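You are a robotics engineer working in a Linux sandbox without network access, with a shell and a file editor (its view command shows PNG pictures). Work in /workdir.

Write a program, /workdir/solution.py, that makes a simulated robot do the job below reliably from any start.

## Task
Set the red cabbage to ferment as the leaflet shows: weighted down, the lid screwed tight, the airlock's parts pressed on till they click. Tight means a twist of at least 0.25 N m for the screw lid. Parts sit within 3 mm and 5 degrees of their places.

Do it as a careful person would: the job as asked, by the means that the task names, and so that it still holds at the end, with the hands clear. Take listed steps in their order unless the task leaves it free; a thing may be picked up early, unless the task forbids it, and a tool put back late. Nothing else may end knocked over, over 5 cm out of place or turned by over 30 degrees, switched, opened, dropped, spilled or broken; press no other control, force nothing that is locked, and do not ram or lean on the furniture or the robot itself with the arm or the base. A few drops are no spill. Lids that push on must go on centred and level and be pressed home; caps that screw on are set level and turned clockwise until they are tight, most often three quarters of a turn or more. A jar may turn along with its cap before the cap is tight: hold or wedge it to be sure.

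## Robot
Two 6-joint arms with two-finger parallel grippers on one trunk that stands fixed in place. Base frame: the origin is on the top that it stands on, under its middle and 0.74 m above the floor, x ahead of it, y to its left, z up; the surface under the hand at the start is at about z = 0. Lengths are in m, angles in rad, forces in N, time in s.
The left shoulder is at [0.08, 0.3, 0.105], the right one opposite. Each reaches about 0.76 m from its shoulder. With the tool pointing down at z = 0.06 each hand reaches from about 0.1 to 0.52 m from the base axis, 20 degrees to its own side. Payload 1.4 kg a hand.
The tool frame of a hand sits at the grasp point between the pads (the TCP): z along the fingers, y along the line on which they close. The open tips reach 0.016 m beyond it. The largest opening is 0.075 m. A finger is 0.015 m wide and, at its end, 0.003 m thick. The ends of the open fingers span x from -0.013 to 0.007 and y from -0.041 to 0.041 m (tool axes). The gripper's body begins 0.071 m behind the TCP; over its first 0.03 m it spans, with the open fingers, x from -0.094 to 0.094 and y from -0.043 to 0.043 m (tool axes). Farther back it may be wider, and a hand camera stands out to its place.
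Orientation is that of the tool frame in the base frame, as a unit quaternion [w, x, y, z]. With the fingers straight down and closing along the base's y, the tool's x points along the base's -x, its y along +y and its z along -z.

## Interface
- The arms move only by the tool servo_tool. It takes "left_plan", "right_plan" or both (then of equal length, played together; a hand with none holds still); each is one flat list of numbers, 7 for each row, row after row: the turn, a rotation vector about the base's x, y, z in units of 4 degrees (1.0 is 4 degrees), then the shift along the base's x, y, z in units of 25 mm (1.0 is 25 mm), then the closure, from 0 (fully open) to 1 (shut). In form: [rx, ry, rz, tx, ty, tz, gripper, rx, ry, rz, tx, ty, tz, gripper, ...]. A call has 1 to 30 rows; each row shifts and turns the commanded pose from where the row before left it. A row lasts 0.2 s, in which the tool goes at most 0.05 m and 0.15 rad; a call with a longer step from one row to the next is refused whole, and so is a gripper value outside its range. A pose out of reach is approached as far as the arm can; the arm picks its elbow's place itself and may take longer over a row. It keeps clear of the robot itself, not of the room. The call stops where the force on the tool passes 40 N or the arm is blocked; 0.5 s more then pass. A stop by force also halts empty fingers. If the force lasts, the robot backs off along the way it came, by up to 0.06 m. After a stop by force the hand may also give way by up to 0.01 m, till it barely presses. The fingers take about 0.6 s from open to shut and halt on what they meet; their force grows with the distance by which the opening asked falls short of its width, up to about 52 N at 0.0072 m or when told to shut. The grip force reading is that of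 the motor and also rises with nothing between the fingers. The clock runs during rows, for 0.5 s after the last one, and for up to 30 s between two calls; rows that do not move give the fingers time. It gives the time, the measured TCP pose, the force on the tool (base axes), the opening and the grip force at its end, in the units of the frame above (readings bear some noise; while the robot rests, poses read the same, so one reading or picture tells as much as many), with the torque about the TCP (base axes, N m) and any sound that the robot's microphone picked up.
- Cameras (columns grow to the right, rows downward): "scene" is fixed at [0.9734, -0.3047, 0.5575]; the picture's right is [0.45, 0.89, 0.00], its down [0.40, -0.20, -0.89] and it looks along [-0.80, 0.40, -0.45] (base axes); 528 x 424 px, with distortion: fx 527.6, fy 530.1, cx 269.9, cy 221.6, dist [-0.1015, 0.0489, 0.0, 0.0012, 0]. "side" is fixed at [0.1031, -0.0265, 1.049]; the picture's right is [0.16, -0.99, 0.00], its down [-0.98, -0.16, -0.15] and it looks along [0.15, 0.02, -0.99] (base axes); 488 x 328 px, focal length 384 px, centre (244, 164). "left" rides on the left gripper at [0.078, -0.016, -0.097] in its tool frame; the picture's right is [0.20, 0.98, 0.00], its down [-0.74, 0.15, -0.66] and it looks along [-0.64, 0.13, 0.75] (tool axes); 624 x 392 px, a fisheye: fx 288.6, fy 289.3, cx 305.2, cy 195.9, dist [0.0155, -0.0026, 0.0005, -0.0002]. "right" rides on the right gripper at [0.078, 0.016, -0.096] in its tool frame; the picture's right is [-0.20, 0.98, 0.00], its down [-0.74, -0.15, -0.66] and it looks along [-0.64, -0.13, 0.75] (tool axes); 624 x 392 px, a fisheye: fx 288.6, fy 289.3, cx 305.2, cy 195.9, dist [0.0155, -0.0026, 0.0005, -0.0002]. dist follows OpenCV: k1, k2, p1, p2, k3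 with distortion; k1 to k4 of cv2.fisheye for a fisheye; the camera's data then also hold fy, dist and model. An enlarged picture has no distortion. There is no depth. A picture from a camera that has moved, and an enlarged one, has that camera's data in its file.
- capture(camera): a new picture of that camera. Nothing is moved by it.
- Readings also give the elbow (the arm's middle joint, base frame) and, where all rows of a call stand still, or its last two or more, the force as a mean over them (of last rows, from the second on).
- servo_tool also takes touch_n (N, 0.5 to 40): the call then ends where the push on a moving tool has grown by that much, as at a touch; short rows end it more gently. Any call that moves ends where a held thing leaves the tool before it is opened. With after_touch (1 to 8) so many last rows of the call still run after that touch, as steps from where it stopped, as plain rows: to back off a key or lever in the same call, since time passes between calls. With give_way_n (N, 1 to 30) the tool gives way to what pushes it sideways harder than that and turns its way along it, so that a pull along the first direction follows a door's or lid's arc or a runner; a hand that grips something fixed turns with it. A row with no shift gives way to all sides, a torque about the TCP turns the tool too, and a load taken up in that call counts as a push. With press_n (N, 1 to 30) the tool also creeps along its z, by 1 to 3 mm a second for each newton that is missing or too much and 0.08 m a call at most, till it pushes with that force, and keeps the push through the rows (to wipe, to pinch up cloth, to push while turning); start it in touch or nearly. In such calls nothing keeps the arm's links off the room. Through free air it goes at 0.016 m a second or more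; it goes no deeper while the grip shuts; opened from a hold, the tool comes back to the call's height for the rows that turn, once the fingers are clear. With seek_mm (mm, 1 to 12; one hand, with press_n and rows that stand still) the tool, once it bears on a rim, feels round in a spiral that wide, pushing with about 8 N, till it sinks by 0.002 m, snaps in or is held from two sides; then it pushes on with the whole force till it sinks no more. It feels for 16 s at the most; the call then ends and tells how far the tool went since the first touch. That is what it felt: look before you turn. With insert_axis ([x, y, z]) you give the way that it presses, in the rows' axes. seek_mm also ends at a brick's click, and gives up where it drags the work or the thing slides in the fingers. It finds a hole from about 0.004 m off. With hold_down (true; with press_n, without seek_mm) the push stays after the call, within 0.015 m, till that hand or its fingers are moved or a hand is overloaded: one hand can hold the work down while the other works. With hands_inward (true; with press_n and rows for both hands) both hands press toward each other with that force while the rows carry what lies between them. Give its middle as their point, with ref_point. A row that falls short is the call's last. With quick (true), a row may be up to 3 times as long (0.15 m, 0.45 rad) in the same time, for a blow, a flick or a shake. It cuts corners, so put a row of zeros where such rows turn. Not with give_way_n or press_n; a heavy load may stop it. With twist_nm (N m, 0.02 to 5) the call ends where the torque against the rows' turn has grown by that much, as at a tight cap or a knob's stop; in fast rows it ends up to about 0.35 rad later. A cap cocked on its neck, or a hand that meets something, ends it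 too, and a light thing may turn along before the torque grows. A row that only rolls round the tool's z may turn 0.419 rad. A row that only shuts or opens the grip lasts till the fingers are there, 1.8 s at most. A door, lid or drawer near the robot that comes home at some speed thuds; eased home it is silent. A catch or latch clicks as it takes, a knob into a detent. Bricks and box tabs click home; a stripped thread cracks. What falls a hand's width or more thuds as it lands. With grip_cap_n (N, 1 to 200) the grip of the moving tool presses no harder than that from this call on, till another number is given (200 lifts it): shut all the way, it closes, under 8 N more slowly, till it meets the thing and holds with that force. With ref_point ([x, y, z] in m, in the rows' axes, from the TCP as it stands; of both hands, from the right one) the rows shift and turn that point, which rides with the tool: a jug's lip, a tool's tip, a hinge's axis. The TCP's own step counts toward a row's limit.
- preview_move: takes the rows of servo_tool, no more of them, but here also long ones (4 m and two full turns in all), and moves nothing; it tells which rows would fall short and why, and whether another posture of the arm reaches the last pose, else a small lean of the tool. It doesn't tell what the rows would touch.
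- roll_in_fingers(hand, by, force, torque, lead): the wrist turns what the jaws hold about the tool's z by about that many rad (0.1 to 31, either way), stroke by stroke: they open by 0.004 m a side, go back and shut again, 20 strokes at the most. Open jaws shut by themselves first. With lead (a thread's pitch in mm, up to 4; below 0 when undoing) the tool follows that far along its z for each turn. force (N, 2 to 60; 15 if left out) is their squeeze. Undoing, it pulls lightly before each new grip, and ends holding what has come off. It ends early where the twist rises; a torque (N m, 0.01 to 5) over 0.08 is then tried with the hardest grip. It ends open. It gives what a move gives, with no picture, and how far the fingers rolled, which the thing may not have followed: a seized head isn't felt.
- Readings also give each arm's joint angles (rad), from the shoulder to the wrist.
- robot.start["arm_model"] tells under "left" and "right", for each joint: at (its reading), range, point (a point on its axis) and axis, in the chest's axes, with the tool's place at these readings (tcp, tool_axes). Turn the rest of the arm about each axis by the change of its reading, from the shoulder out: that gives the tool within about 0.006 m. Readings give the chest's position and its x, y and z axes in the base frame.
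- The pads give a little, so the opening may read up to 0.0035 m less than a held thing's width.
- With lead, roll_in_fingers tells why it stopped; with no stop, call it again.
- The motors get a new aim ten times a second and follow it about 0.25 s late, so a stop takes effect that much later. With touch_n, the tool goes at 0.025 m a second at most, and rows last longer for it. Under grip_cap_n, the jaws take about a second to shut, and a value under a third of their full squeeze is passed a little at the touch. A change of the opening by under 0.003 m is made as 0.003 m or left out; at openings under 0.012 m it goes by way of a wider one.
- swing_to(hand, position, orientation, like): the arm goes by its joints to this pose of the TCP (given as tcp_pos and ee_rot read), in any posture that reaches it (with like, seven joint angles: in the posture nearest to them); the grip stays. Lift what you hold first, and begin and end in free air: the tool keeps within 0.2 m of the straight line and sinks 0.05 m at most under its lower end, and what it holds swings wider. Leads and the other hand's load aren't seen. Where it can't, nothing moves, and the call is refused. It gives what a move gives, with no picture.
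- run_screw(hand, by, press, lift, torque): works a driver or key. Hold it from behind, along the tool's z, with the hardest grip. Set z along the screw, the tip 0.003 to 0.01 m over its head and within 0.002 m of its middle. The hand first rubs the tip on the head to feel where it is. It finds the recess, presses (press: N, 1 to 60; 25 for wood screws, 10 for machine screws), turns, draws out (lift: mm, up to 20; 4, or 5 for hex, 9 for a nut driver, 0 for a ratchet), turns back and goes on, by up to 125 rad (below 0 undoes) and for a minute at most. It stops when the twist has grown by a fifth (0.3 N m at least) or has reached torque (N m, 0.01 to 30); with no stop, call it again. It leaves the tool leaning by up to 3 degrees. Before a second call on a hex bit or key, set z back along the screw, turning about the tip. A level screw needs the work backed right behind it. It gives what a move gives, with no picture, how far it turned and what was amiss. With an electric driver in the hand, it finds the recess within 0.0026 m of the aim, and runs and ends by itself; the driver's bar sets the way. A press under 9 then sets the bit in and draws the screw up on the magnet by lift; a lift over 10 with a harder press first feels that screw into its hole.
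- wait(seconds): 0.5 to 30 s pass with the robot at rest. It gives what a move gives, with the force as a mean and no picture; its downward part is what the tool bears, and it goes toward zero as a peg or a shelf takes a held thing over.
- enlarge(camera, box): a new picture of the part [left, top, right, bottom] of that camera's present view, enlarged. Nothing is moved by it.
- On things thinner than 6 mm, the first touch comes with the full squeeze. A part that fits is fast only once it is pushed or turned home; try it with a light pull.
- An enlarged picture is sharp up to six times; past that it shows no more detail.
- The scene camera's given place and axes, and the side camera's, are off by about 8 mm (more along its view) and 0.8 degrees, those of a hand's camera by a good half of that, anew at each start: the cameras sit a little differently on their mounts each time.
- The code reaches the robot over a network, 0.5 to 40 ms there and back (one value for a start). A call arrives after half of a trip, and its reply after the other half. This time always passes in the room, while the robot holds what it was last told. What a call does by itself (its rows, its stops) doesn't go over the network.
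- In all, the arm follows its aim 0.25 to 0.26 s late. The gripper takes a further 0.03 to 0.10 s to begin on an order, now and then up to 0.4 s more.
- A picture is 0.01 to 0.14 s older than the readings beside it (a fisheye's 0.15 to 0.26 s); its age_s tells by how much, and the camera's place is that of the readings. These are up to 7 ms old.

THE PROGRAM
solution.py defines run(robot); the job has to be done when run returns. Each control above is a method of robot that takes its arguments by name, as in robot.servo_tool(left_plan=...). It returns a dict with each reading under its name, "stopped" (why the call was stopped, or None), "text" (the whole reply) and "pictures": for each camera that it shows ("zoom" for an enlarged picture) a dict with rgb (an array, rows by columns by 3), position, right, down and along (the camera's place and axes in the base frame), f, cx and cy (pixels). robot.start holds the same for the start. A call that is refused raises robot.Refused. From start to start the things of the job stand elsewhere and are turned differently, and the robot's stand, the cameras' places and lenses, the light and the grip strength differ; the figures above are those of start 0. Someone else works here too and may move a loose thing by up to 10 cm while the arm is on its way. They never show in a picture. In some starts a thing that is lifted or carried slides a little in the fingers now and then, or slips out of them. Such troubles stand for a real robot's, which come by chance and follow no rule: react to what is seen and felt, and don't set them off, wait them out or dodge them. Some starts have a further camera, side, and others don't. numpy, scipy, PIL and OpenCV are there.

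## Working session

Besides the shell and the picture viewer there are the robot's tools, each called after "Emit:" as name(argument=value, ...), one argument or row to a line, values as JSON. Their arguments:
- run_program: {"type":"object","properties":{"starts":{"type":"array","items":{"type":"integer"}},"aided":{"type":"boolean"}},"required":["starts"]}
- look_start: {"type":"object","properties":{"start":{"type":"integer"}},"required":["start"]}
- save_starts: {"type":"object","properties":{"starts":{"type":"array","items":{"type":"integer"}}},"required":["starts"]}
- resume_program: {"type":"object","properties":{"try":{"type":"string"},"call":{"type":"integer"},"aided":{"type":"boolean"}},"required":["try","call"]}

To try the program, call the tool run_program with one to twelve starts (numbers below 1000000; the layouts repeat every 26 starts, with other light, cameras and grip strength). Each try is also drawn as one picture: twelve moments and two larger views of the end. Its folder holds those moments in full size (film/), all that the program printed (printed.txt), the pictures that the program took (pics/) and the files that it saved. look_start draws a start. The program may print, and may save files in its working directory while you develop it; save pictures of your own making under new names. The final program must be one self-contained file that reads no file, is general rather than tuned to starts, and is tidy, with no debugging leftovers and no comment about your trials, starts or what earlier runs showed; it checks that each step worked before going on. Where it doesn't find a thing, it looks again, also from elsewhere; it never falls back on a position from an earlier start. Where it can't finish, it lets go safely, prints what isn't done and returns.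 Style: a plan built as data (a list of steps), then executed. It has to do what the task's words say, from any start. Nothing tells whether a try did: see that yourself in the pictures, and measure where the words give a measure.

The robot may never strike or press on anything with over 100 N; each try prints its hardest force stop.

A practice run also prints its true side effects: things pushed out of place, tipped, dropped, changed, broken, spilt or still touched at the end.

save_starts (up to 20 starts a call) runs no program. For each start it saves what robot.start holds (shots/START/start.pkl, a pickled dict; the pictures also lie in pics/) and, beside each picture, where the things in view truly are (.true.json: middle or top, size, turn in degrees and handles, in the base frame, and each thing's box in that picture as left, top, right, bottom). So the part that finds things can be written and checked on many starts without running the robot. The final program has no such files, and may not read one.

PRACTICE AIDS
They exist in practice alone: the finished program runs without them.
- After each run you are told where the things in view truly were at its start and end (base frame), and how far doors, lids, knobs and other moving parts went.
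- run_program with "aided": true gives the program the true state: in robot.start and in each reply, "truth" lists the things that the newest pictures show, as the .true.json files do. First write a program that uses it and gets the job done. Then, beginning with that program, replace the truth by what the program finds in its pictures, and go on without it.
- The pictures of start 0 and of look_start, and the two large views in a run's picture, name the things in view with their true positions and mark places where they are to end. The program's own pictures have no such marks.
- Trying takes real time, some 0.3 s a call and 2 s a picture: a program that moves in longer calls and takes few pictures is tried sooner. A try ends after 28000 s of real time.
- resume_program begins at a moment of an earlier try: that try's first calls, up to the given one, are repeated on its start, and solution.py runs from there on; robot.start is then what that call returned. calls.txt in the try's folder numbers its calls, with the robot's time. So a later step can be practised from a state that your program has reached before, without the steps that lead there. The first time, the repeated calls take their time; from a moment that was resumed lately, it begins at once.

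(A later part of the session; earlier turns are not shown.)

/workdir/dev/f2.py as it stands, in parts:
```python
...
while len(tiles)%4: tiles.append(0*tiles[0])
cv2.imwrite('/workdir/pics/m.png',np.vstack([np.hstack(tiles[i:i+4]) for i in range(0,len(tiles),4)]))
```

Emit:
run_program(
  starts=[72,73,74,75,76,77,78,79,80,81,82,83],
)

```text
start 72: the program ran to its end; ended at 545 s after 469 calls; force stops 0; side effects: none; picture: runs/029_start72/film.png
truly, at the start (base frame, m): red cabbage jar middle [0.329, 0.078, 0.092], turned -85.0 degrees; press plate middle [0.393, 0.2, 0.034], turned -85.0 degrees; stoneware weight middle [0.4, 0.309, 0.02], turned -85.0 degrees; stoneware weight middle [0.316, 0.301, 0.02], turned -85.0 degrees; silicone gasket middle [0.244, 0.186, 0.017], turned -85.0 degrees; month ring middle [0.224, 0.295, 0.017], turned -85.0 degrees; airlock float middle [0.33, -0.223, 0.028], turned -85.0 degrees; screw lid middle [0.421, -0.168, 0.034], turned -85.0 degrees; rubber bung middle [0.245, -0.154, 0.039], turned -85.0 degrees; airlock cup middle [0.25, -0.211, 0.056], turned -85.0 degrees; airlock cap middle [0.318, -0.142, 0.018], turned -85.0 degrees; airlock block middle [0.247, -0.184, 0.026], turned -85.0 degrees; blue t-shirt middle [0.299, -0.478, 0.044], its own corners (two of the hem, then the upper outer ends) [[0.308, -0.572, 0.003], [0.281, -0.468, 0.002], [0.428, -0.559, 0.012], [0.24, -0.547, 0.001]], the middle of its top edge [0.332, -0.368, 0.005], 12% lying open; beech work board middle [0.331, 0.047, 0.006], turned -85.0 degrees; folded blue t-shirt middle [0.617, -0.461, 0.009], turned -1.0 degrees; folded blue t-shirt middle [0.622, -0.478, 0.029], turned 1.0 degrees
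truly, at the end (base frame, m): red cabbage jar middle [0.327, 0.078, 0.092], turned -86.0 degrees; press plate middle [0.326, 0.078, 0.146], turned -113.0 degrees; stoneware weight middle [0.327, 0.079, 0.151], turned -118.0 degrees; stoneware weight middle [0.326, 0.078, 0.136], turned -121.0 degrees; silicone gasket middle [0.327, 0.078, 0.17], turned -93.0 degrees; month ring middle [0.327, 0.077, 0.184], turned -164.0 degrees; airlock float middle [0.329, 0.078, 0.247], turned -36.0 degrees; screw lid middle [0.327, 0.078, 0.181], turned 130.0 degrees; rubber bung middle [0.327, 0.079, 0.202], turned 16.0 degrees; airlock cup middle [0.327, 0.079, 0.231], turned -30.0 degrees; airlock cap middle [0.327, 0.079, 0.264], turned -149.0 degrees; airlock block middle [0.25, -0.178, 0.026], turned -85.0 degrees; blue t-shirt middle [0.299, -0.478, 0.044], its own corners (two of the hem, then the upper outer ends) [[0.308, -0.572, 0.003], [0.281, -0.468, 0.002], [0.428, -0.559, 0.012], [0.24, -0.547, 0.001]], the middle of its top edge [0.332, -0.368, 0.005], 12% lying open; beech work board middle [0.331, 0.047, 0.006], turned -85.0 degrees
Setback with the gasket: stopped in row 7 (left hand): the held thing left the tool; the commanded pose is now the measured one
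Setback with the bung: the bung is caught on the lid
Done.

start 73: the program ran to its end; ended at 483 s after 412 calls; force stops 0; side effects: none; picture: runs/029_start73/film.png
truly, at the start (base frame, m): red cabbage jar middle [0.323, 0.048, 0.092], turned -94.0 degrees; press plate middle [0.406, 0.157, 0.034], turned -94.0 degrees; stoneware weight middle [0.431, 0.264, 0.02], turned -94.0 degrees; stoneware weight middle [0.346, 0.27, 0.02], turned -94.0 degrees; silicone gasket middle [0.257, 0.168, 0.017], turned -94.0 degrees; month ring middle [0.255, 0.278, 0.017], turned -94.0 degrees; airlock float middle [0.277, -0.249, 0.028], turned -94.0 degrees; screw lid middle [0.375, -0.21, 0.034], turned -94.0 degrees; rubber bung middle [0.203, -0.168, 0.039], turned -94.0 degrees; airlock cup middle [0.199, -0.225, 0.056], turned -94.0 degrees; airlock cap middle [0.278, -0.168, 0.018], turned -94.0 degrees; airlock block middle [0.201, -0.198, 0.026], turned -94.0 degrees; blue t-shirt middle [0.299, -0.528, 0.044], its own corners (two of the hem, then the upper outer ends) [[0.308, -0.622, 0.003], [0.281, -0.518, 0.002], [0.428, -0.609, 0.012], [0.24, -0.597, 0.001]], the middle of its top edge [0.332, -0.418, 0.005], 12% lying open; beech work board middle [0.321, 0.016, 0.006], turned -94.0 degrees; cabbage leaflet middle [0.62, 0.042, 0.133], turned -81.0 degrees; folded blue t-shirt middle [0.617, -0.511, 0.009], turned -1.0 degrees
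truly, at the end (base frame, m): red cabbage jar middle [0.323, 0.047, 0.092], turned -96.0 degrees; press plate middle [0.321, 0.047, 0.146], turned -113.0 degrees; stoneware weight middle [0.321, 0.047, 0.151], turned -139.0 degrees; stoneware weight middle [0.322, 0.047, 0.136], turned -115.0 degrees; silicone gasket middle [0.322, 0.046, 0.17], turned -84.0 degrees; month ring middle [0.323, 0.046, 0.184], turned -161.0 degrees; airlock float middle [0.324, 0.046, 0.247], turned -30.0 degrees; screw lid middle [0.323, 0.047, 0.181], turned 130.0 degrees; rubber bung middle [0.323, 0.047, 0.202], turned -44.0 degrees; airlock cup middle [0.323, 0.047, 0.231], turned -31.0 degrees; airlock cap middle [0.323, 0.046, 0.264], turned -150.0 degrees; airlock block middle [0.204, -0.194, 0.026], turned -94.0 degrees; blue t-shirt middle [0.299, -0.528, 0.044], its own corners (two of the hem, then the upper outer ends) [[0.308, -0.622, 0.003], [0.281, -0.518, 0.002], [0.428, -0.609, 0.012], [0.24, -0.597, 0.001]], the middle of its top edge [0.332, -0.418, 0.005], 12% lying open; beech work board middle [0.321, 0.016, 0.006], turned -94.0 degrees
Setback with the weight 1: the weight 1 is not where it was
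Done.

start 74: the program ran to its end; ended at 499 s after 440 calls; force stops 0; side effects: none; picture: runs/029_start74/film.png
truly, at the start (base frame, m): red cabbage jar middle [0.279, 0.082, 0.092], turned -88.0 degrees; press plate middle [0.351, 0.199, 0.034], turned -88.0 degrees; stoneware weight middle [0.364, 0.307, 0.02], turned -88.0 degrees; stoneware weight middle [0.279, 0.305, 0.02], turned -88.0 degrees; silicone gasket middle [0.201, 0.194, 0.017], turned -88.0 degrees; month ring middle [0.187, 0.304, 0.017], turned -88.0 degrees; airlock float middle [0.264, -0.219, 0.028], turned -88.0 degrees; screw lid middle [0.357, -0.17, 0.034], turned -88.0 degrees; rubber bung middle [0.183, -0.146, 0.039], turned -88.0 degrees; airlock cup middle [0.184, -0.203, 0.056], turned -88.0 degrees; airlock cap middle [0.256, -0.138, 0.018], turned -88.0 degrees; blue t-shirt middle [0.299, -0.478, 0.044], its own corners (two of the hem, then the upper outer ends) [[0.308, -0.572, 0.003], [0.281, -0.468, 0.002], [0.428, -0.559, 0.012], [0.24, -0.547, 0.001]], the middle of its top edge [0.332, -0.368, 0.005], 12% lying open; airlock block middle [0.184, -0.176, 0.026], turned -88.0 degrees; beech work board middle [0.28, 0.05, 0.006], turned -88.0 degrees; folded blue t-shirt middle [0.617, -0.461, 0.009], turned -1.0 degrees; folded blue t-shirt middle [0.622, -0.478, 0.029], turned 1.0 degrees
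truly, at the end (base frame, m): red cabbage jar middle [0.277, 0.08, 0.092], turned -92.0 degrees; press plate middle [0.276, 0.082, 0.146], turned -124.0 degrees; stoneware weight middle [0.276, 0.082, 0.151], turned -135.0 degrees; stoneware weight middle [0.276, 0.081, 0.136], turned -148.0 degrees; silicone gasket middle [0.277, 0.08, 0.17], turned -155.0 degrees; month ring middle [0.278, 0.08, 0.184], turned -169.0 degrees; airlock float middle [0.277, 0.082, 0.247], turned -27.0 degrees; screw lid middle [0.277, 0.08, 0.181], turned 141.0 degrees; rubber bung middle [0.277, 0.08, 0.202], turned -40.0 degrees; airlock cup middle [0.277, 0.08, 0.231], turned -28.0 degrees; airlock cap middle [0.277, 0.08, 0.264], turned -148.0 degrees; airlock block middle [0.185, -0.169, 0.026], turned -88.0 degrees; blue t-shirt middle [0.299, -0.478, 0.044], its own corners (two of the hem, then the upper outer ends) [[0.308, -0.572, 0.003], [0.281, -0.468, 0.002], [0.428, -0.559, 0.012], [0.24, -0.547, 0.001]], the middle of its top edge [0.332, -0.368, 0.005], 12% lying open; beech work board middle [0.28, 0.05, 0.006], turned -88.0 degrees; cabbage leaflet middle [0.589, 0.047, 0.133], turned -89.0 degrees
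Done.

start 75: the program ran to its end; ended at 518 s after 464 calls; force stops 0; side effects: none; picture: runs/029_start75/film.png
truly, at the start (base frame, m): red cabbage jar middle [0.318, 0.068, 0.092], turned -87.0 degrees; press plate middle [0.388, 0.186, 0.034], turned -87.0 degrees; stoneware weight middle [0.4, 0.295, 0.02], turned -87.0 degrees; stoneware weight middle [0.315, 0.291, 0.02], turned -87.0 degrees; silicone gasket middle [0.238, 0.18, 0.017], turned -87.0 degrees; month ring middle [0.223, 0.289, 0.017], turned -87.0 degrees; airlock float middle [0.307, -0.233, 0.028], turned -87.0 degrees; screw lid middle [0.4, -0.182, 0.034], turned -87.0 degrees; rubber bung middle [0.225, -0.16, 0.039], turned -87.0 degrees; airlock cup middle [0.227, -0.217, 0.056], turned -87.0 degrees; airlock cap middle [0.298, -0.152, 0.018], turned -87.0 degrees; blue t-shirt middle [0.299, -0.478, 0.044], its own corners (two of the hem, then the upper outer ends) [[0.308, -0.572, 0.003], [0.281, -0.468, 0.002], [0.428, -0.559, 0.012], [0.24, -0.547, 0.001]], the middle of its top edge [0.332, -0.368, 0.005], 12% lying open; airlock block middle [0.226, -0.19, 0.026], turned -87.0 degrees; cabbage leaflet middle [0.589, 0.073, 0.133], turned -89.0 degrees; beech work board middle [0.32, 0.036, 0.006], turned -87.0 degrees; folded blue t-shirt middle [0.617, -0.461, 0.009], turned -1.0 degrees
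truly, at the end (base frame, m): red cabbage jar middle [0.314, 0.066, 0.092], turned -93.0 degrees; press plate middle [0.314, 0.067, 0.146], turned -111.0 degrees; stoneware weight middle [0.314, 0.068, 0.151], turned -133.0 degrees; stoneware weight middle [0.315, 0.067, 0.136], turned -133.0 degrees; silicone gasket middle [0.313, 0.066, 0.17], turned -77.0 degrees; month ring middle [0.316, 0.066, 0.184], turned -141.0 degrees; airlock float middle [0.315, 0.066, 0.247], turned -31.0 degrees; screw lid middle [0.314, 0.066, 0.181], turned 136.0 degrees; rubber bung middle [0.314, 0.066, 0.202], turned 38.0 degrees; airlock cup middle [0.315, 0.066, 0.231], turned -32.0 degrees; airlock cap middle [0.315, 0.066, 0.264], turned -160.0 degrees; airlock block middle [0.229, -0.186, 0.026], turned -87.0 degrees; blue t-shirt middle [0.299, -0.478, 0.044], its own corners (two of the hem, then the upper outer ends) [[0.308, -0.572, 0.003], [0.281, -0.468, 0.002], [0.428, -0.559, 0.012], [0.24, -0.547, 0.001]], the middle of its top edge [0.332, -0.368, 0.005], 12% lying open; beech work board middle [0.32, 0.036, 0.006], turned -87.0 degrees; cabbage leaflet middle [0.589, 0.073, 0.133], turned -89.0 degrees
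Setback with the ring: the ring has moved
Setback with the bung: the bung is caught on the lid
Done.

start 76: the program ran to its end; ended at 511 s after 431 calls; force stops 0; side effects: none; picture: runs/029_start76/film.png
truly, at the start (base frame, m): red cabbage jar middle [0.306, 0.068, 0.092], turned -89.0 degrees; press plate middle [0.379, 0.185, 0.034], turned -89.0 degrees; stoneware weight middle [0.393, 0.293, 0.02], turned -89.0 degrees; stoneware weight middle [0.308, 0.291, 0.02], turned -89.0 degrees; silicone gasket middle [0.229, 0.181, 0.017], turned -89.0 degrees; month ring middle [0.216, 0.291, 0.017], turned -89.0 degrees; airlock float middle [0.288, -0.232, 0.028], turned -89.0 degrees; screw lid middle [0.382, -0.184, 0.034], turned -89.0 degrees; rubber bung middle [0.207, -0.158, 0.039], turned -89.0 degrees; airlock cup middle [0.208, -0.215, 0.056], turned -89.0 degrees; airlock cap middle [0.281, -0.152, 0.018], turned -89.0 degrees; blue t-shirt middle [0.299, -0.478, 0.044], its own corners (two of the hem, then the upper outer ends) [[0.308, -0.572, 0.003], [0.281, -0.468, 0.002], [0.428, -0.559, 0.012], [0.24, -0.547, 0.001]], the middle of its top edge [0.332, -0.368, 0.005], 12% lying open; airlock block middle [0.208, -0.188, 0.026], turned -89.0 degrees; beech work board middle [0.307, 0.036, 0.006], turned -89.0 degrees; folded blue t-shirt middle [0.617, -0.461, 0.009], turned -1.0 degrees; folded blue t-shirt middle [0.622, -0.478, 0.029], turned 1.0 degrees
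truly, at the end (base frame, m): red cabbage jar middle [0.304, 0.067, 0.092], turned -91.0 degrees; press plate middle [0.302, 0.067, 0.146], turned -111.0 degrees; stoneware weight middle [0.301, 0.067, 0.151], turned -135.0 degrees; stoneware weight middle [0.303, 0.067, 0.136], turned -135.0 degrees; silicone gasket middle [0.303, 0.067, 0.17], turned -69.0 degrees; month ring middle [0.303, 0.067, 0.184], turned -168.0 degrees; airlock float middle [0.304, 0.068, 0.247], turned -68.0 degrees; screw lid middle [0.304, 0.067, 0.181], turned 174.0 degrees; rubber bung middle [0.304, 0.067, 0.202], turned -28.0 degrees; airlock cup middle [0.304, 0.067, 0.231], turned -20.0 degrees; airlock cap middle [0.304, 0.067, 0.264], turned -129.0 degrees; airlock block middle [0.209, -0.184, 0.026], turned -88.0 degrees; blue t-shirt middle [0.299, -0.478, 0.044], its own corners (two of the hem, then the upper outer ends) [[0.308, -0.572, 0.003], [0.281, -0.468, 0.002], [0.428, -0.559, 0.012], [0.24, -0.547, 0.001]], the middle of its top edge [0.332, -0.368, 0.005], 12% lying open; beech work board middle [0.307, 0.036, 0.006], turned -89.0 degrees
Setback with the lid: the lid is not where it was
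Setback with the float: the float is caught on the cup
Done.

start 77: the program ran to its end; ended at 522 s after 446 calls; force stops 0; side effects: none; picture: runs/029_start77/film.png
truly, at the start (base frame, m): red cabbage jar middle [0.311, 0.057, 0.092], turned -90.0 degrees; press plate middle [0.387, 0.172, 0.034], turned -90.0 degrees; stoneware weight middle [0.404, 0.28, 0.02], turned -90.0 degrees; stoneware weight middle [0.319, 0.28, 0.02], turned -90.0 degrees; silicone gasket middle [0.237, 0.172, 0.017], turned -90.0 degrees; month ring middle [0.227, 0.282, 0.017], turned -90.0 degrees; airlock float middle [0.286, -0.243, 0.028], turned -90.0 degrees; screw lid middle [0.381, -0.197, 0.034], turned -90.0 degrees; rubber bung middle [0.207, -0.167, 0.039], turned -90.0 degrees; airlock cup middle [0.207, -0.224, 0.056], turned -90.0 degrees; airlock cap middle [0.281, -0.162, 0.018], turned -90.0 degrees; airlock block middle [0.207, -0.197, 0.026], turned -90.0 degrees; blue t-shirt middle [0.299, -0.528, 0.044], its own corners (two of the hem, then the upper outer ends) [[0.308, -0.622, 0.003], [0.281, -0.518, 0.002], [0.428, -0.609, 0.012], [0.24, -0.597, 0.001]], the middle of its top edge [0.332, -0.418, 0.005], 12% lying open; beech work board middle [0.311, 0.025, 0.006], turned -90.0 degrees; folded blue t-shirt middle [0.617, -0.511, 0.009], turned -1.0 degrees; folded blue t-shirt middle [0.622, -0.528, 0.029], turned 1.0 degrees
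truly, at the end (base frame, m): red cabbage jar middle [0.308, 0.057, 0.092], turned -87.0 degrees; press plate middle [0.308, 0.058, 0.146], turned -109.0 degrees; stoneware weight middle [0.309, 0.058, 0.151], turned -110.0 degrees; stoneware weight middle [0.308, 0.057, 0.136], turned -122.0 degrees; silicone gasket middle [0.308, 0.057, 0.17], turned -63.0 degrees; month ring middle [0.308, 0.058, 0.184], turned -140.0 degrees; airlock float middle [0.31, 0.057, 0.247], turned -35.0 degrees; screw lid middle [0.308, 0.057, 0.181], turned 139.0 degrees; rubber bung middle [0.308, 0.057, 0.202], turned -35.0 degrees; airlock cup middle [0.309, 0.057, 0.231], turned -21.0 degrees; airlock cap middle [0.309, 0.057, 0.264], turned -143.0 degrees; airlock block middle [0.21, -0.192, 0.026], turned -90.0 degrees; blue t-shirt middle [0.299, -0.528, 0.044], its own corners (two of the hem, then the upper outer ends) [[0.308, -0.622, 0.003], [0.281, -0.518, 0.002], [0.428, -0.609, 0.012], [0.24, -0.597, 0.001]], the middle of its top edge [0.332, -0.418, 0.005], 12% lying open; beech work board middle [0.312, 0.025, 0.006], turned -90.0 degrees
Setback with the weight 2: stopped in row 7 (left hand): the held thing left the tool; the commanded pose is now the measured one
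Done.

start 78: the program ran to its end; ended at 478 s after 418 calls; force stops 0; side effects: none; picture: runs/029_start78/film.png
truly, at the start (base frame, m): red cabbage jar middle [0.336, 0.066, 0.092], turned -90.0 degrees; press plate middle [0.411, 0.181, 0.034], turned -90.0 degrees; stoneware weight middle [0.428, 0.289, 0.02], turned -90.0 degrees; stoneware weight middle [0.343, 0.289, 0.02], turned -90.0 degrees; silicone gasket middle [0.261, 0.181, 0.017], turned -90.0 degrees; month ring middle [0.251, 0.291, 0.017], turned -90.0 degrees; airlock float middle [0.311, -0.234, 0.028], turned -90.0 degrees; screw lid middle [0.406, -0.188, 0.034], turned -90.0 degrees; rubber bung middle [0.232, -0.158, 0.039], turned -90.0 degrees; airlock cup middle [0.232, -0.215, 0.056], turned -90.0 degrees; airlock cap middle [0.306, -0.153, 0.018], turned -90.0 degrees; blue t-shirt middle [0.299, -0.478, 0.044], its own corners (two of the hem, then the upper outer ends) [[0.308, -0.572, 0.003], [0.281, -0.468, 0.002], [0.428, -0.559, 0.012], [0.24, -0.547, 0.001]], the middle of its top edge [0.332, -0.368, 0.005], 12% lying open; airlock block middle [0.232, -0.188, 0.026], turned -90.0 degrees; beech work board middle [0.336, 0.034, 0.006], turned -90.0 degrees; folded blue t-shirt middle [0.617, -0.461, 0.009], turned -1.0 degrees; folded blue t-shirt middle [0.622, -0.478, 0.029], turned 1.0 degrees
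truly, at the end (base frame, m): red cabbage jar middle [0.333, 0.067, 0.092], turned -90.0 degrees; press plate middle [0.332, 0.068, 0.146], turned -108.0 degrees; stoneware weight middle [0.332, 0.068, 0.151], turned -132.0 degrees; stoneware weight middle [0.332, 0.067, 0.136], turned -132.0 degrees; silicone gasket middle [0.332, 0.066, 0.17], turned -90.0 degrees; month ring middle [0.333, 0.068, 0.184], turned -138.0 degrees; airlock float middle [0.334, 0.067, 0.247], turned -50.0 degrees; screw lid middle [0.333, 0.067, 0.181], turned 136.0 degrees; rubber bung middle [0.333, 0.067, 0.202], turned -37.0 degrees; airlock cup middle [0.333, 0.067, 0.231], turned -39.0 degrees; airlock cap middle [0.333, 0.067, 0.264], turned 0.0 degrees; airlock block middle [0.235, -0.186, 0.026], turned -90.0 degrees; blue t-shirt middle [0.299, -0.478, 0.044], its own corners (two of the hem, then the upper outer ends) [[0.308, -0.572, 0.003], [0.281, -0.468, 0.002], [0.428, -0.559, 0.012], [0.24, -0.547, 0.001]], the middle of its top edge [0.332, -0.368, 0.005], 12% lying open; beech work board middle [0.336, 0.034, 0.006], turned -90.0 degrees
Done.

start 79: the program ran to its end; ended at 511 s after 434 calls; force stops 0; side effects: none; picture: runs/029_start79/film.png
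truly, at the start (base frame, m): red cabbage jar middle [0.343, 0.079, 0.092], turned -87.0 degrees; press plate middle [0.413, 0.198, 0.034], turned -87.0 degrees; stoneware weight middle [0.425, 0.306, 0.02], turned -87.0 degrees; stoneware weight middle [0.34, 0.302, 0.02], turned -87.0 degrees; silicone gasket middle [0.263, 0.191, 0.017], turned -87.0 degrees; month ring middle [0.248, 0.3, 0.017], turned -87.0 degrees; airlock float middle [0.332, -0.221, 0.028], turned -87.0 degrees; screw lid middle [0.424, -0.171, 0.034], turned -87.0 degrees; rubber bung middle [0.249, -0.149, 0.039], turned -87.0 degrees; airlock cup middle [0.252, -0.206, 0.056], turned -87.0 degrees; airlock cap middle [0.323, -0.141, 0.018], turned -87.0 degrees; airlock block middle [0.251, -0.179, 0.026], turned -87.0 degrees; blue t-shirt middle [0.299, -0.478, 0.044], its own corners (two of the hem, then the upper outer ends) [[0.308, -0.572, 0.003], [0.281, -0.468, 0.002], [0.428, -0.559, 0.012], [0.24, -0.547, 0.001]], the middle of its top edge [0.332, -0.368, 0.005], 12% lying open; beech work board middle [0.345, 0.047, 0.006], turned -87.0 degrees; folded blue t-shirt middle [0.617, -0.461, 0.009], turned -1.0 degrees; folded blue t-shirt middle [0.622, -0.478, 0.029], turned 1.0 degrees
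truly, at the end (base frame, m): red cabbage jar middle [0.343, 0.079, 0.092], turned -93.0 degrees; press plate middle [0.345, 0.078, 0.146], turned -114.0 degrees; stoneware weight middle [0.344, 0.077, 0.151], turned -125.0 degrees; stoneware weight middle [0.344, 0.077, 0.136], turned -125.0 degrees; silicone gasket middle [0.343, 0.079, 0.17], turned -89.0 degrees; month ring middle [0.344, 0.079, 0.184], turned -176.0 degrees; airlock float middle [0.345, 0.08, 0.247], turned -34.0 degrees; screw lid middle [0.343, 0.079, 0.181], turned 125.0 degrees; rubber bung middle [0.343, 0.079, 0.202], turned 27.0 degrees; airlock cup middle [0.344, 0.079, 0.231], turned -34.0 degrees; airlock cap middle [0.344, 0.079, 0.264], turned -154.0 degrees; airlock block middle [0.253, -0.175, 0.026], turned -87.0 degrees; blue t-shirt middle [0.299, -0.478, 0.044], its own corners (two of the hem, then the upper outer ends) [[0.308, -0.572, 0.003], [0.281, -0.468, 0.002], [0.428, -0.559, 0.012], [0.24, -0.547, 0.001]], the middle of its top edge [0.332, -0.368, 0.005], 12% lying open; beech work board middle [0.345, 0.047, 0.006], turned -87.0 degrees
Setback with the bung: the bung is caught on the lid
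Done.

start 80: the program ran to its end; ended at 531 s after 467 calls; force stops 0; side effects: none; picture: runs/029_start80/film.png
truly, at the start (base frame, m): red cabbage jar middle [0.362, 0.07, 0.092], turned -90.0 degrees; press plate middle [0.437, 0.186, 0.034], turned -90.0 degrees; stoneware weight middle [0.453, 0.294, 0.02], turned -90.0 degrees; stoneware weight middle [0.368, 0.293, 0.02], turned -90.0 degrees; silicone gasket middle [0.287, 0.185, 0.017], turned -90.0 degrees; month ring middle [0.276, 0.295, 0.017], turned -90.0 degrees; airlock float middle [0.338, -0.23, 0.028], turned -90.0 degrees; screw lid middle [0.433, -0.183, 0.034], turned -90.0 degrees; rubber bung middle [0.259, -0.154, 0.039], turned -90.0 degrees; airlock cup middle [0.259, -0.211, 0.056], turned -90.0 degrees; airlock cap middle [0.333, -0.149, 0.018], turned -90.0 degrees; airlock block middle [0.259, -0.184, 0.026], turned -90.0 degrees; blue t-shirt middle [0.299, -0.478, 0.044], its own corners (two of the hem, then the upper outer ends) [[0.308, -0.572, 0.003], [0.281, -0.468, 0.002], [0.428, -0.559, 0.012], [0.24, -0.547, 0.001]], the middle of its top edge [0.332, -0.368, 0.005], 12% lying open; beech work board middle [0.362, 0.038, 0.006], turned -90.0 degrees; folded blue t-shirt middle [0.617, -0.461, 0.009], turned -1.0 degrees; folded blue t-shirt middle [0.622, -0.478, 0.029], turned 1.0 degrees
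truly, at the end (base frame, m): red cabbage jar middle [0.359, 0.069, 0.092], turned -96.0 degrees; press plate middle [0.357, 0.07, 0.146], turned -111.0 degrees; stoneware weight middle [0.357, 0.071, 0.151], turned -133.0 degrees; stoneware weight middle [0.357, 0.071, 0.136], turned -133.0 degrees; silicone gasket middle [0.358, 0.069, 0.17], turned -92.0 degrees; month ring middle [0.358, 0.069, 0.184], turned -141.0 degrees; airlock float middle [0.358, 0.069, 0.247], turned -38.0 degrees; screw lid middle [0.359, 0.069, 0.181], turned 115.0 degrees; rubber bung middle [0.359, 0.069, 0.202], turned 17.0 degrees; airlock cup middle [0.358, 0.069, 0.231], turned -37.0 degrees; airlock cap middle [0.358, 0.07, 0.264], turned -147.0 degrees; airlock block middle [0.261, -0.182, 0.026], turned -88.0 degrees; blue t-shirt middle [0.299, -0.478, 0.044], its own corners (two of the hem, then the upper outer ends) [[0.308, -0.572, 0.003], [0.281, -0.468, 0.002], [0.428, -0.559, 0.012], [0.24, -0.547, 0.001]], the middle of its top edge [0.332, -0.368, 0.005], 12% lying open; beech work board middle [0.362, 0.039, 0.006], turned -90.0 degrees
Done.

start 81: the program ran to its end; ended at 591 s after 528 calls; force stops 0; side effects: none; picture: runs/029_start81/film.png
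truly, at the start (base frame, m): red cabbage jar middle [0.257, 0.047, 0.092], turned -89.0 degrees; press plate middle [0.331, 0.163, 0.034], turned -89.0 degrees; stoneware weight middle [0.347, 0.271, 0.02], turned -89.0 degrees; stoneware weight middle [0.262, 0.27, 0.02], turned -89.0 degrees; silicone gasket middle [0.181, 0.161, 0.017], turned -89.0 degrees; month ring middle [0.17, 0.271, 0.017], turned -89.0 degrees; airlock float middle [0.236, -0.253, 0.028], turned -89.0 degrees; screw lid middle [0.33, -0.206, 0.034], turned -89.0 degrees; rubber bung middle [0.156, -0.178, 0.039], turned -89.0 degrees; airlock cup middle [0.157, -0.235, 0.056], turned -89.0 degrees; airlock cap middle [0.23, -0.172, 0.018], turned -89.0 degrees; airlock block middle [0.156, -0.208, 0.026], turned -89.0 degrees; blue t-shirt middle [0.249, -0.528, 0.044], its own corners (two of the hem, then the upper outer ends) [[0.258, -0.622, 0.003], [0.231, -0.518, 0.002], [0.378, -0.609, 0.012], [0.19, -0.597, 0.001]], the middle of its top edge [0.282, -0.418, 0.005], 12% lying open; cabbage leaflet middle [0.553, 0.035, 0.133], turned -99.0 degrees; folded blue t-shirt middle [0.567, -0.511, 0.009], turned -1.0 degrees; folded blue t-shirt middle [0.572, -0.528, 0.029], turned 1.0 degrees
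truly, at the end (base frame, m): red cabbage jar middle [0.253, 0.046, 0.092], turned -94.0 degrees; press plate middle [0.253, 0.045, 0.146], turned -122.0 degrees; stoneware weight middle [0.254, 0.045, 0.151], turned -146.0 degrees; stoneware weight middle [0.254, 0.046, 0.136], turned -158.0 degrees; silicone gasket middle [0.252, 0.046, 0.17], turned -129.0 degrees; month ring middle [0.253, 0.045, 0.184], turned 96.0 degrees; airlock float middle [0.255, 0.048, 0.247], turned 33.0 degrees; screw lid middle [0.253, 0.046, 0.181], turned 164.0 degrees; rubber bung middle [0.253, 0.046, 0.202], turned -24.0 degrees; airlock cup middle [0.253, 0.047, 0.231], turned -28.0 degrees; airlock cap middle [0.254, 0.047, 0.265], turned -126.0 degrees; airlock block middle [0.157, -0.206, 0.026], turned -89.0 degrees; blue t-shirt middle [0.249, -0.528, 0.044], its own corners (two of the hem, then the upper outer ends) [[0.258, -0.622, 0.003], [0.231, -0.518, 0.002], [0.378, -0.609, 0.012], [0.19, -0.597, 0.001]], the middle of its top edge [0.282, -0.418, 0.005], 12% lying open; beech work board middle [0.258, 0.015, 0.006], turned -89.0 degrees; cabbage leaflet middle [0.553, 0.035, 0.133], turned -99.0 degrees
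Setback with the gasket: the gasket sits askew on the jar
Setback with the gasket: the fingers missed the gasket
Setback with the lid: the lid is not where it was
Setback with the ring: the ring lay awkwardly and had to be moved first
Done.

start 82: the program ran to its end; ended at 506 s after 418 calls; force stops 0; side effects: none; picture: runs/029_start82/film.png
truly, at the start (base frame, m): red cabbage jar middle [0.343, 0.088, 0.092], turned -87.0 degrees; press plate middle [0.412, 0.207, 0.034], turned -87.0 degrees; stoneware weight middle [0.423, 0.316, 0.02], turned -87.0 degrees; stoneware weight middle [0.338, 0.311, 0.02], turned -87.0 degrees; silicone gasket middle [0.262, 0.199, 0.017], turned -87.0 degrees; month ring middle [0.246, 0.308, 0.017], turned -87.0 degrees; airlock float middle [0.334, -0.213, 0.028], turned -87.0 degrees; screw lid middle [0.427, -0.162, 0.034], turned -87.0 degrees; rubber bung middle [0.251, -0.141, 0.039], turned -87.0 degrees; airlock cup middle [0.254, -0.198, 0.056], turned -87.0 degrees; airlock cap middle [0.325, -0.132, 0.018], turned -87.0 degrees; airlock block middle [0.253, -0.171, 0.026], turned -87.0 degrees; blue t-shirt middle [0.299, -0.478, 0.044], its own corners (two of the hem, then the upper outer ends) [[0.308, -0.572, 0.003], [0.281, -0.468, 0.002], [0.428, -0.559, 0.012], [0.24, -0.547, 0.001]], the middle of its top edge [0.332, -0.368, 0.005], 12% lying open; beech work board middle [0.345, 0.056, 0.006], turned -87.0 degrees; folded blue t-shirt middle [0.617, -0.461, 0.009], turned -1.0 degrees; folded blue t-shirt middle [0.622, -0.478, 0.029], turned 1.0 degrees
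truly, at the end (base frame, m): red cabbage jar middle [0.342, 0.088, 0.092], turned -89.0 degrees; press plate middle [0.342, 0.088, 0.146], turned -114.0 degrees; stoneware weight middle [0.342, 0.089, 0.151], turned -123.0 degrees; stoneware weight middle [0.342, 0.089, 0.136], turned -126.0 degrees; silicone gasket middle [0.342, 0.089, 0.17], turned -82.0 degrees; month ring middle [0.342, 0.087, 0.184], turned -162.0 degrees; airlock float middle [0.343, 0.089, 0.248], turned -34.0 degrees; screw lid middle [0.342, 0.088, 0.181], turned 127.0 degrees; rubber bung middle [0.342, 0.088, 0.202], turned 28.0 degrees; airlock cup middle [0.342, 0.088, 0.232], turned -34.0 degrees; airlock cap middle [0.342, 0.088, 0.266], turned -153.0 degrees; airlock block middle [0.256, -0.167, 0.026], turned -86.0 degrees; blue t-shirt middle [0.299, -0.478, 0.044], its own corners (two of the hem, then the upper outer ends) [[0.308, -0.572, 0.003], [0.281, -0.468, 0.002], [0.428, -0.559, 0.012], [0.24, -0.547, 0.001]], the middle of its top edge [0.332, -0.368, 0.005], 12% lying open; beech work board middle [0.345, 0.056, 0.006], turned -87.0 degrees
Done.

start 83: the program ran to its end; ended at 565 s after 499 calls; force stops 0; side effects: none; picture: runs/029_start83/film.png
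truly, at the start (base frame, m): red cabbage jar middle [0.329, 0.058, 0.092], turned -90.0 degrees; press plate middle [0.404, 0.173, 0.034], turned -90.0 degrees; stoneware weight middle [0.422, 0.281, 0.02], turned -90.0 degrees; stoneware weight middle [0.337, 0.281, 0.02], turned -90.0 degrees; silicone gasket middle [0.254, 0.173, 0.017], turned -90.0 degrees; month ring middle [0.245, 0.283, 0.017], turned -90.0 degrees; airlock float middle [0.302, -0.242, 0.028], turned -90.0 degrees; screw lid middle [0.397, -0.196, 0.034], turned -90.0 degrees; rubber bung middle [0.224, -0.166, 0.039], turned -90.0 degrees; airlock cup middle [0.223, -0.223, 0.056], turned -90.0 degrees; airlock cap middle [0.298, -0.161, 0.018], turned -90.0 degrees; airlock block middle [0.223, -0.196, 0.026], turned -90.0 degrees; blue t-shirt middle [0.299, -0.528, 0.044], its own corners (two of the hem, then the upper outer ends) [[0.308, -0.622, 0.003], [0.281, -0.518, 0.002], [0.428, -0.609, 0.012], [0.24, -0.597, 0.001]], the middle of its top edge [0.332, -0.418, 0.005], 12% lying open; beech work board middle [0.328, 0.026, 0.006], turned -90.0 degrees; folded blue t-shirt middle [0.617, -0.511, 0.009], turned -1.0 degrees; folded blue t-shirt middle [0.622, -0.528, 0.029], turned 1.0 degrees
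truly, at the end (base frame, m): red cabbage jar middle [0.325, 0.057, 0.092], turned -94.0 degrees; press plate middle [0.324, 0.058, 0.146], turned -112.0 degrees; stoneware weight middle [0.324, 0.057, 0.151], turned -141.0 degrees; stoneware weight middle [0.323, 0.057, 0.136], turned -136.0 degrees; silicone gasket middle [0.325, 0.057, 0.17], turned -75.0 degrees; month ring middle [0.326, 0.057, 0.184], turned -155.0 degrees; airlock float middle [0.326, 0.057, 0.247], turned -69.0 degrees; screw lid middle [0.325, 0.057, 0.181], turned 133.0 degrees; rubber bung middle [0.325, 0.057, 0.202], turned 34.0 degrees; airlock cup middle [0.325, 0.057, 0.231], turned -25.0 degrees; airlock cap middle [0.325, 0.057, 0.264], turned -72.0 degrees; airlock block middle [0.226, -0.191, 0.026], turned -91.0 degrees; blue t-shirt middle [0.299, -0.528, 0.044], its own corners (two of the hem, then the upper outer ends) [[0.308, -0.622, 0.003], [0.281, -0.518, 0.002], [0.428, -0.609, 0.012], [0.24, -0.597, 0.001]], the middle of its top edge [0.332, -0.418, 0.005], 12% lying open; beech work board middle [0.329, 0.026, 0.006], turned -90.0 degrees
Setback with the gasket: the gasket sits askew on the jar
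Setback with the bung: the bung is caught on the lid
Setback with the float: stopped in row 12 (right hand): the held thing left the tool; the commanded pose is now the measured one
Setback with the cap: the cap is not where it was
Done.
```

View /workdir/runs/029_start81/film.png

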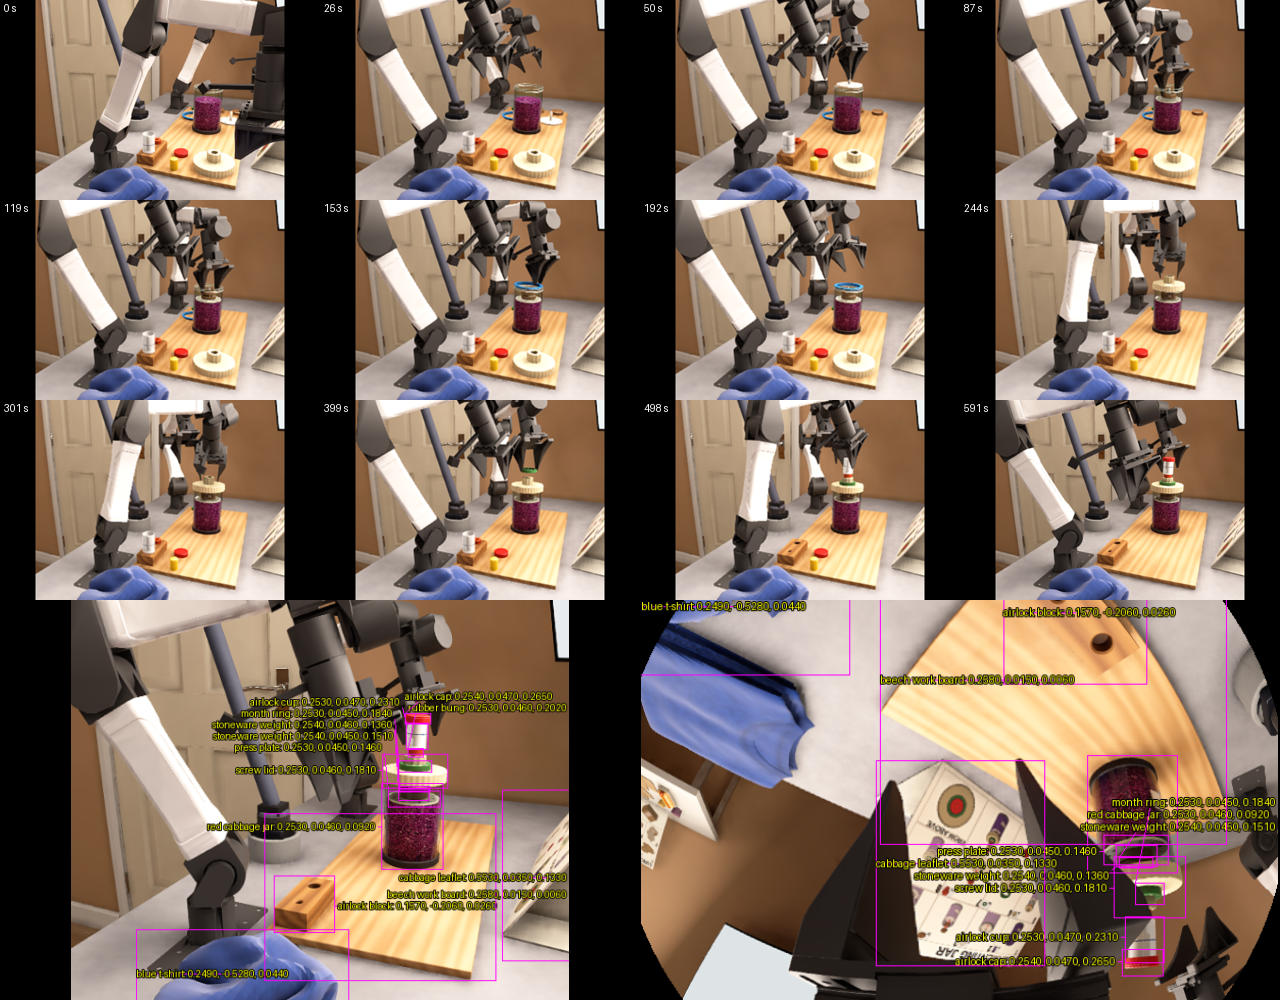

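```bash
cd /workdir && ls runs/029_start81 runs/029_start81/film && ls runs/029_start81/pics | wc -l && head -c 1500 runs/029_start81/calls.txt; ls pics | head -60; du -sh runs; df -h . | tail -1
```

```text
runs/029_start81:
calls.txt
film
film.png
pics
printed.txt
solution.py

runs/029_start81/film:
00_0s.png
01_26s.png
02_50s.png
03_87s.png
04_119s.png
05_153s.png
06_192s.png
07_244s.png
08_301s.png
09_399s.png
10_498s.png
11_591s.png
318
1 0.1 s preview_move
2 4.8 s servo_tool
3 4.8 s enlarge
4 5.2 s enlarge
5 5.6 s enlarge
6 6.7 s enlarge
7 7.1 s enlarge
8 7.5 s enlarge
9 8.0 s preview_move
10 12.7 s servo_tool
11 12.7 s enlarge
12 13.1 s enlarge
13 13.5 s enlarge
14 13.9 s enlarge
15 14.5 s enlarge
16 15.3 s enlarge
17 15.5 s preview_move
18 20.2 s servo_tool
19 20.2 s enlarge
20 20.6 s enlarge
21 21.0 s enlarge
22 21.3 s preview_move
23 24.6 s servo_tool
24 25.8 s preview_move
25 25.9 s preview_move
26 32.4 s servo_tool
27 33.7 s servo_tool
28 33.7 s enlarge
29 35.6 s servo_tool
30 35.6 s enlarge
31 37.1 s servo_tool
32 37.8 s servo_tool
33 39.5 s servo_tool
34 40.6 s servo_tool
35 40.7 s preview_move
36 45.0 s servo_tool
37 45.0 s enlarge
38 45.3 s enlarge
39 46.6 s servo_tool
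40 47.4 s servo_tool
41 47.4 s enlarge
42 47.6 s enlarge
43 48.9 s servo_tool
44 49.6 s servo_tool
45 50.5 s servo_tool
46 51.8 s servo_tool
47 51.8 s enlarge
48 52.0 s enlarge
49 55.0 s servo_tool
50 56.4 s servo_tool
51 58.1 s servo_tool
52 58.1 s enlarge
53 58.3 s enlarge
54 59.6 s preview_move
55 59.6 s preview_move
56 59.7 s preview_move
57 65.8 s servo_tool
58 65.8 s enlarge
59 67.5 s servo_tool
60 67.5 s enlarge
61 69.0 s servo_tool
62 69.7 s servo_tool
63 70.4 s servo_tool
64 71.1 s servo_tool
65 72.0 s servo_tool
66 73.8 s servo_tool
67 74.9 s servo_tool
68 74.9 s preview_move
69 80.2 s servo_tool
70 80.3 s enlarge
71 80.5 s enlarge
72 81.8 s servo_tool
73 81.8 s enlarge
74 82.0 s enlarge
75 82.9 s servo_tool
76 83.6 s servm.png
m1.png
m5.png
20G	runs
/dev/vda        252G   23G   59G  28% /
```

```bash
cd /workdir && cmp solution.py runs/029_start81/solution.py && echo same && ls runs | sed 's/_start.*//' | uniq -c | tr '\n' ' '; ls runs/001*/ runs/001*/pics | head -40; python3 - <<'E'
import cv2,glob,numpy as np
ims=[]
for d in sorted(glob.glob('runs/029_*')):
    f=sorted(glob.glob(d+'/film/*.png'))[-1]; im=cv2.imread(f); 
    h,w=im.shape[:2]; c=im[int(h*.12):int(h*.8), int(w*.55):w]; c=cv2.resize(c,(300,364),interpolation=cv2.INTER_CUBIC)
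    cv2.putText(c,d[-2:],(5,20),0,.7,(0,255,255),2); ims.append(c)
cv2.imwrite('pics/m.png',np.vstack([np.hstack(ims[i:i+4]) for i in (0,4,8)]))
E
```

```text
same
      2 003       1 004       1 005       3 006       2 007       1 008       1 009       1 010       1 011       1 012       4 013       4 014       1 015       6 016       1 017       1 018      10 019       1 020       1 021       1 022       1 023       1 024      10 025      12 026      10 027      10 028      12 029 ls: cannot access 'runs/001*/': No such file or directory
ls: cannot access 'runs/001*/pics': No such file or directory
```

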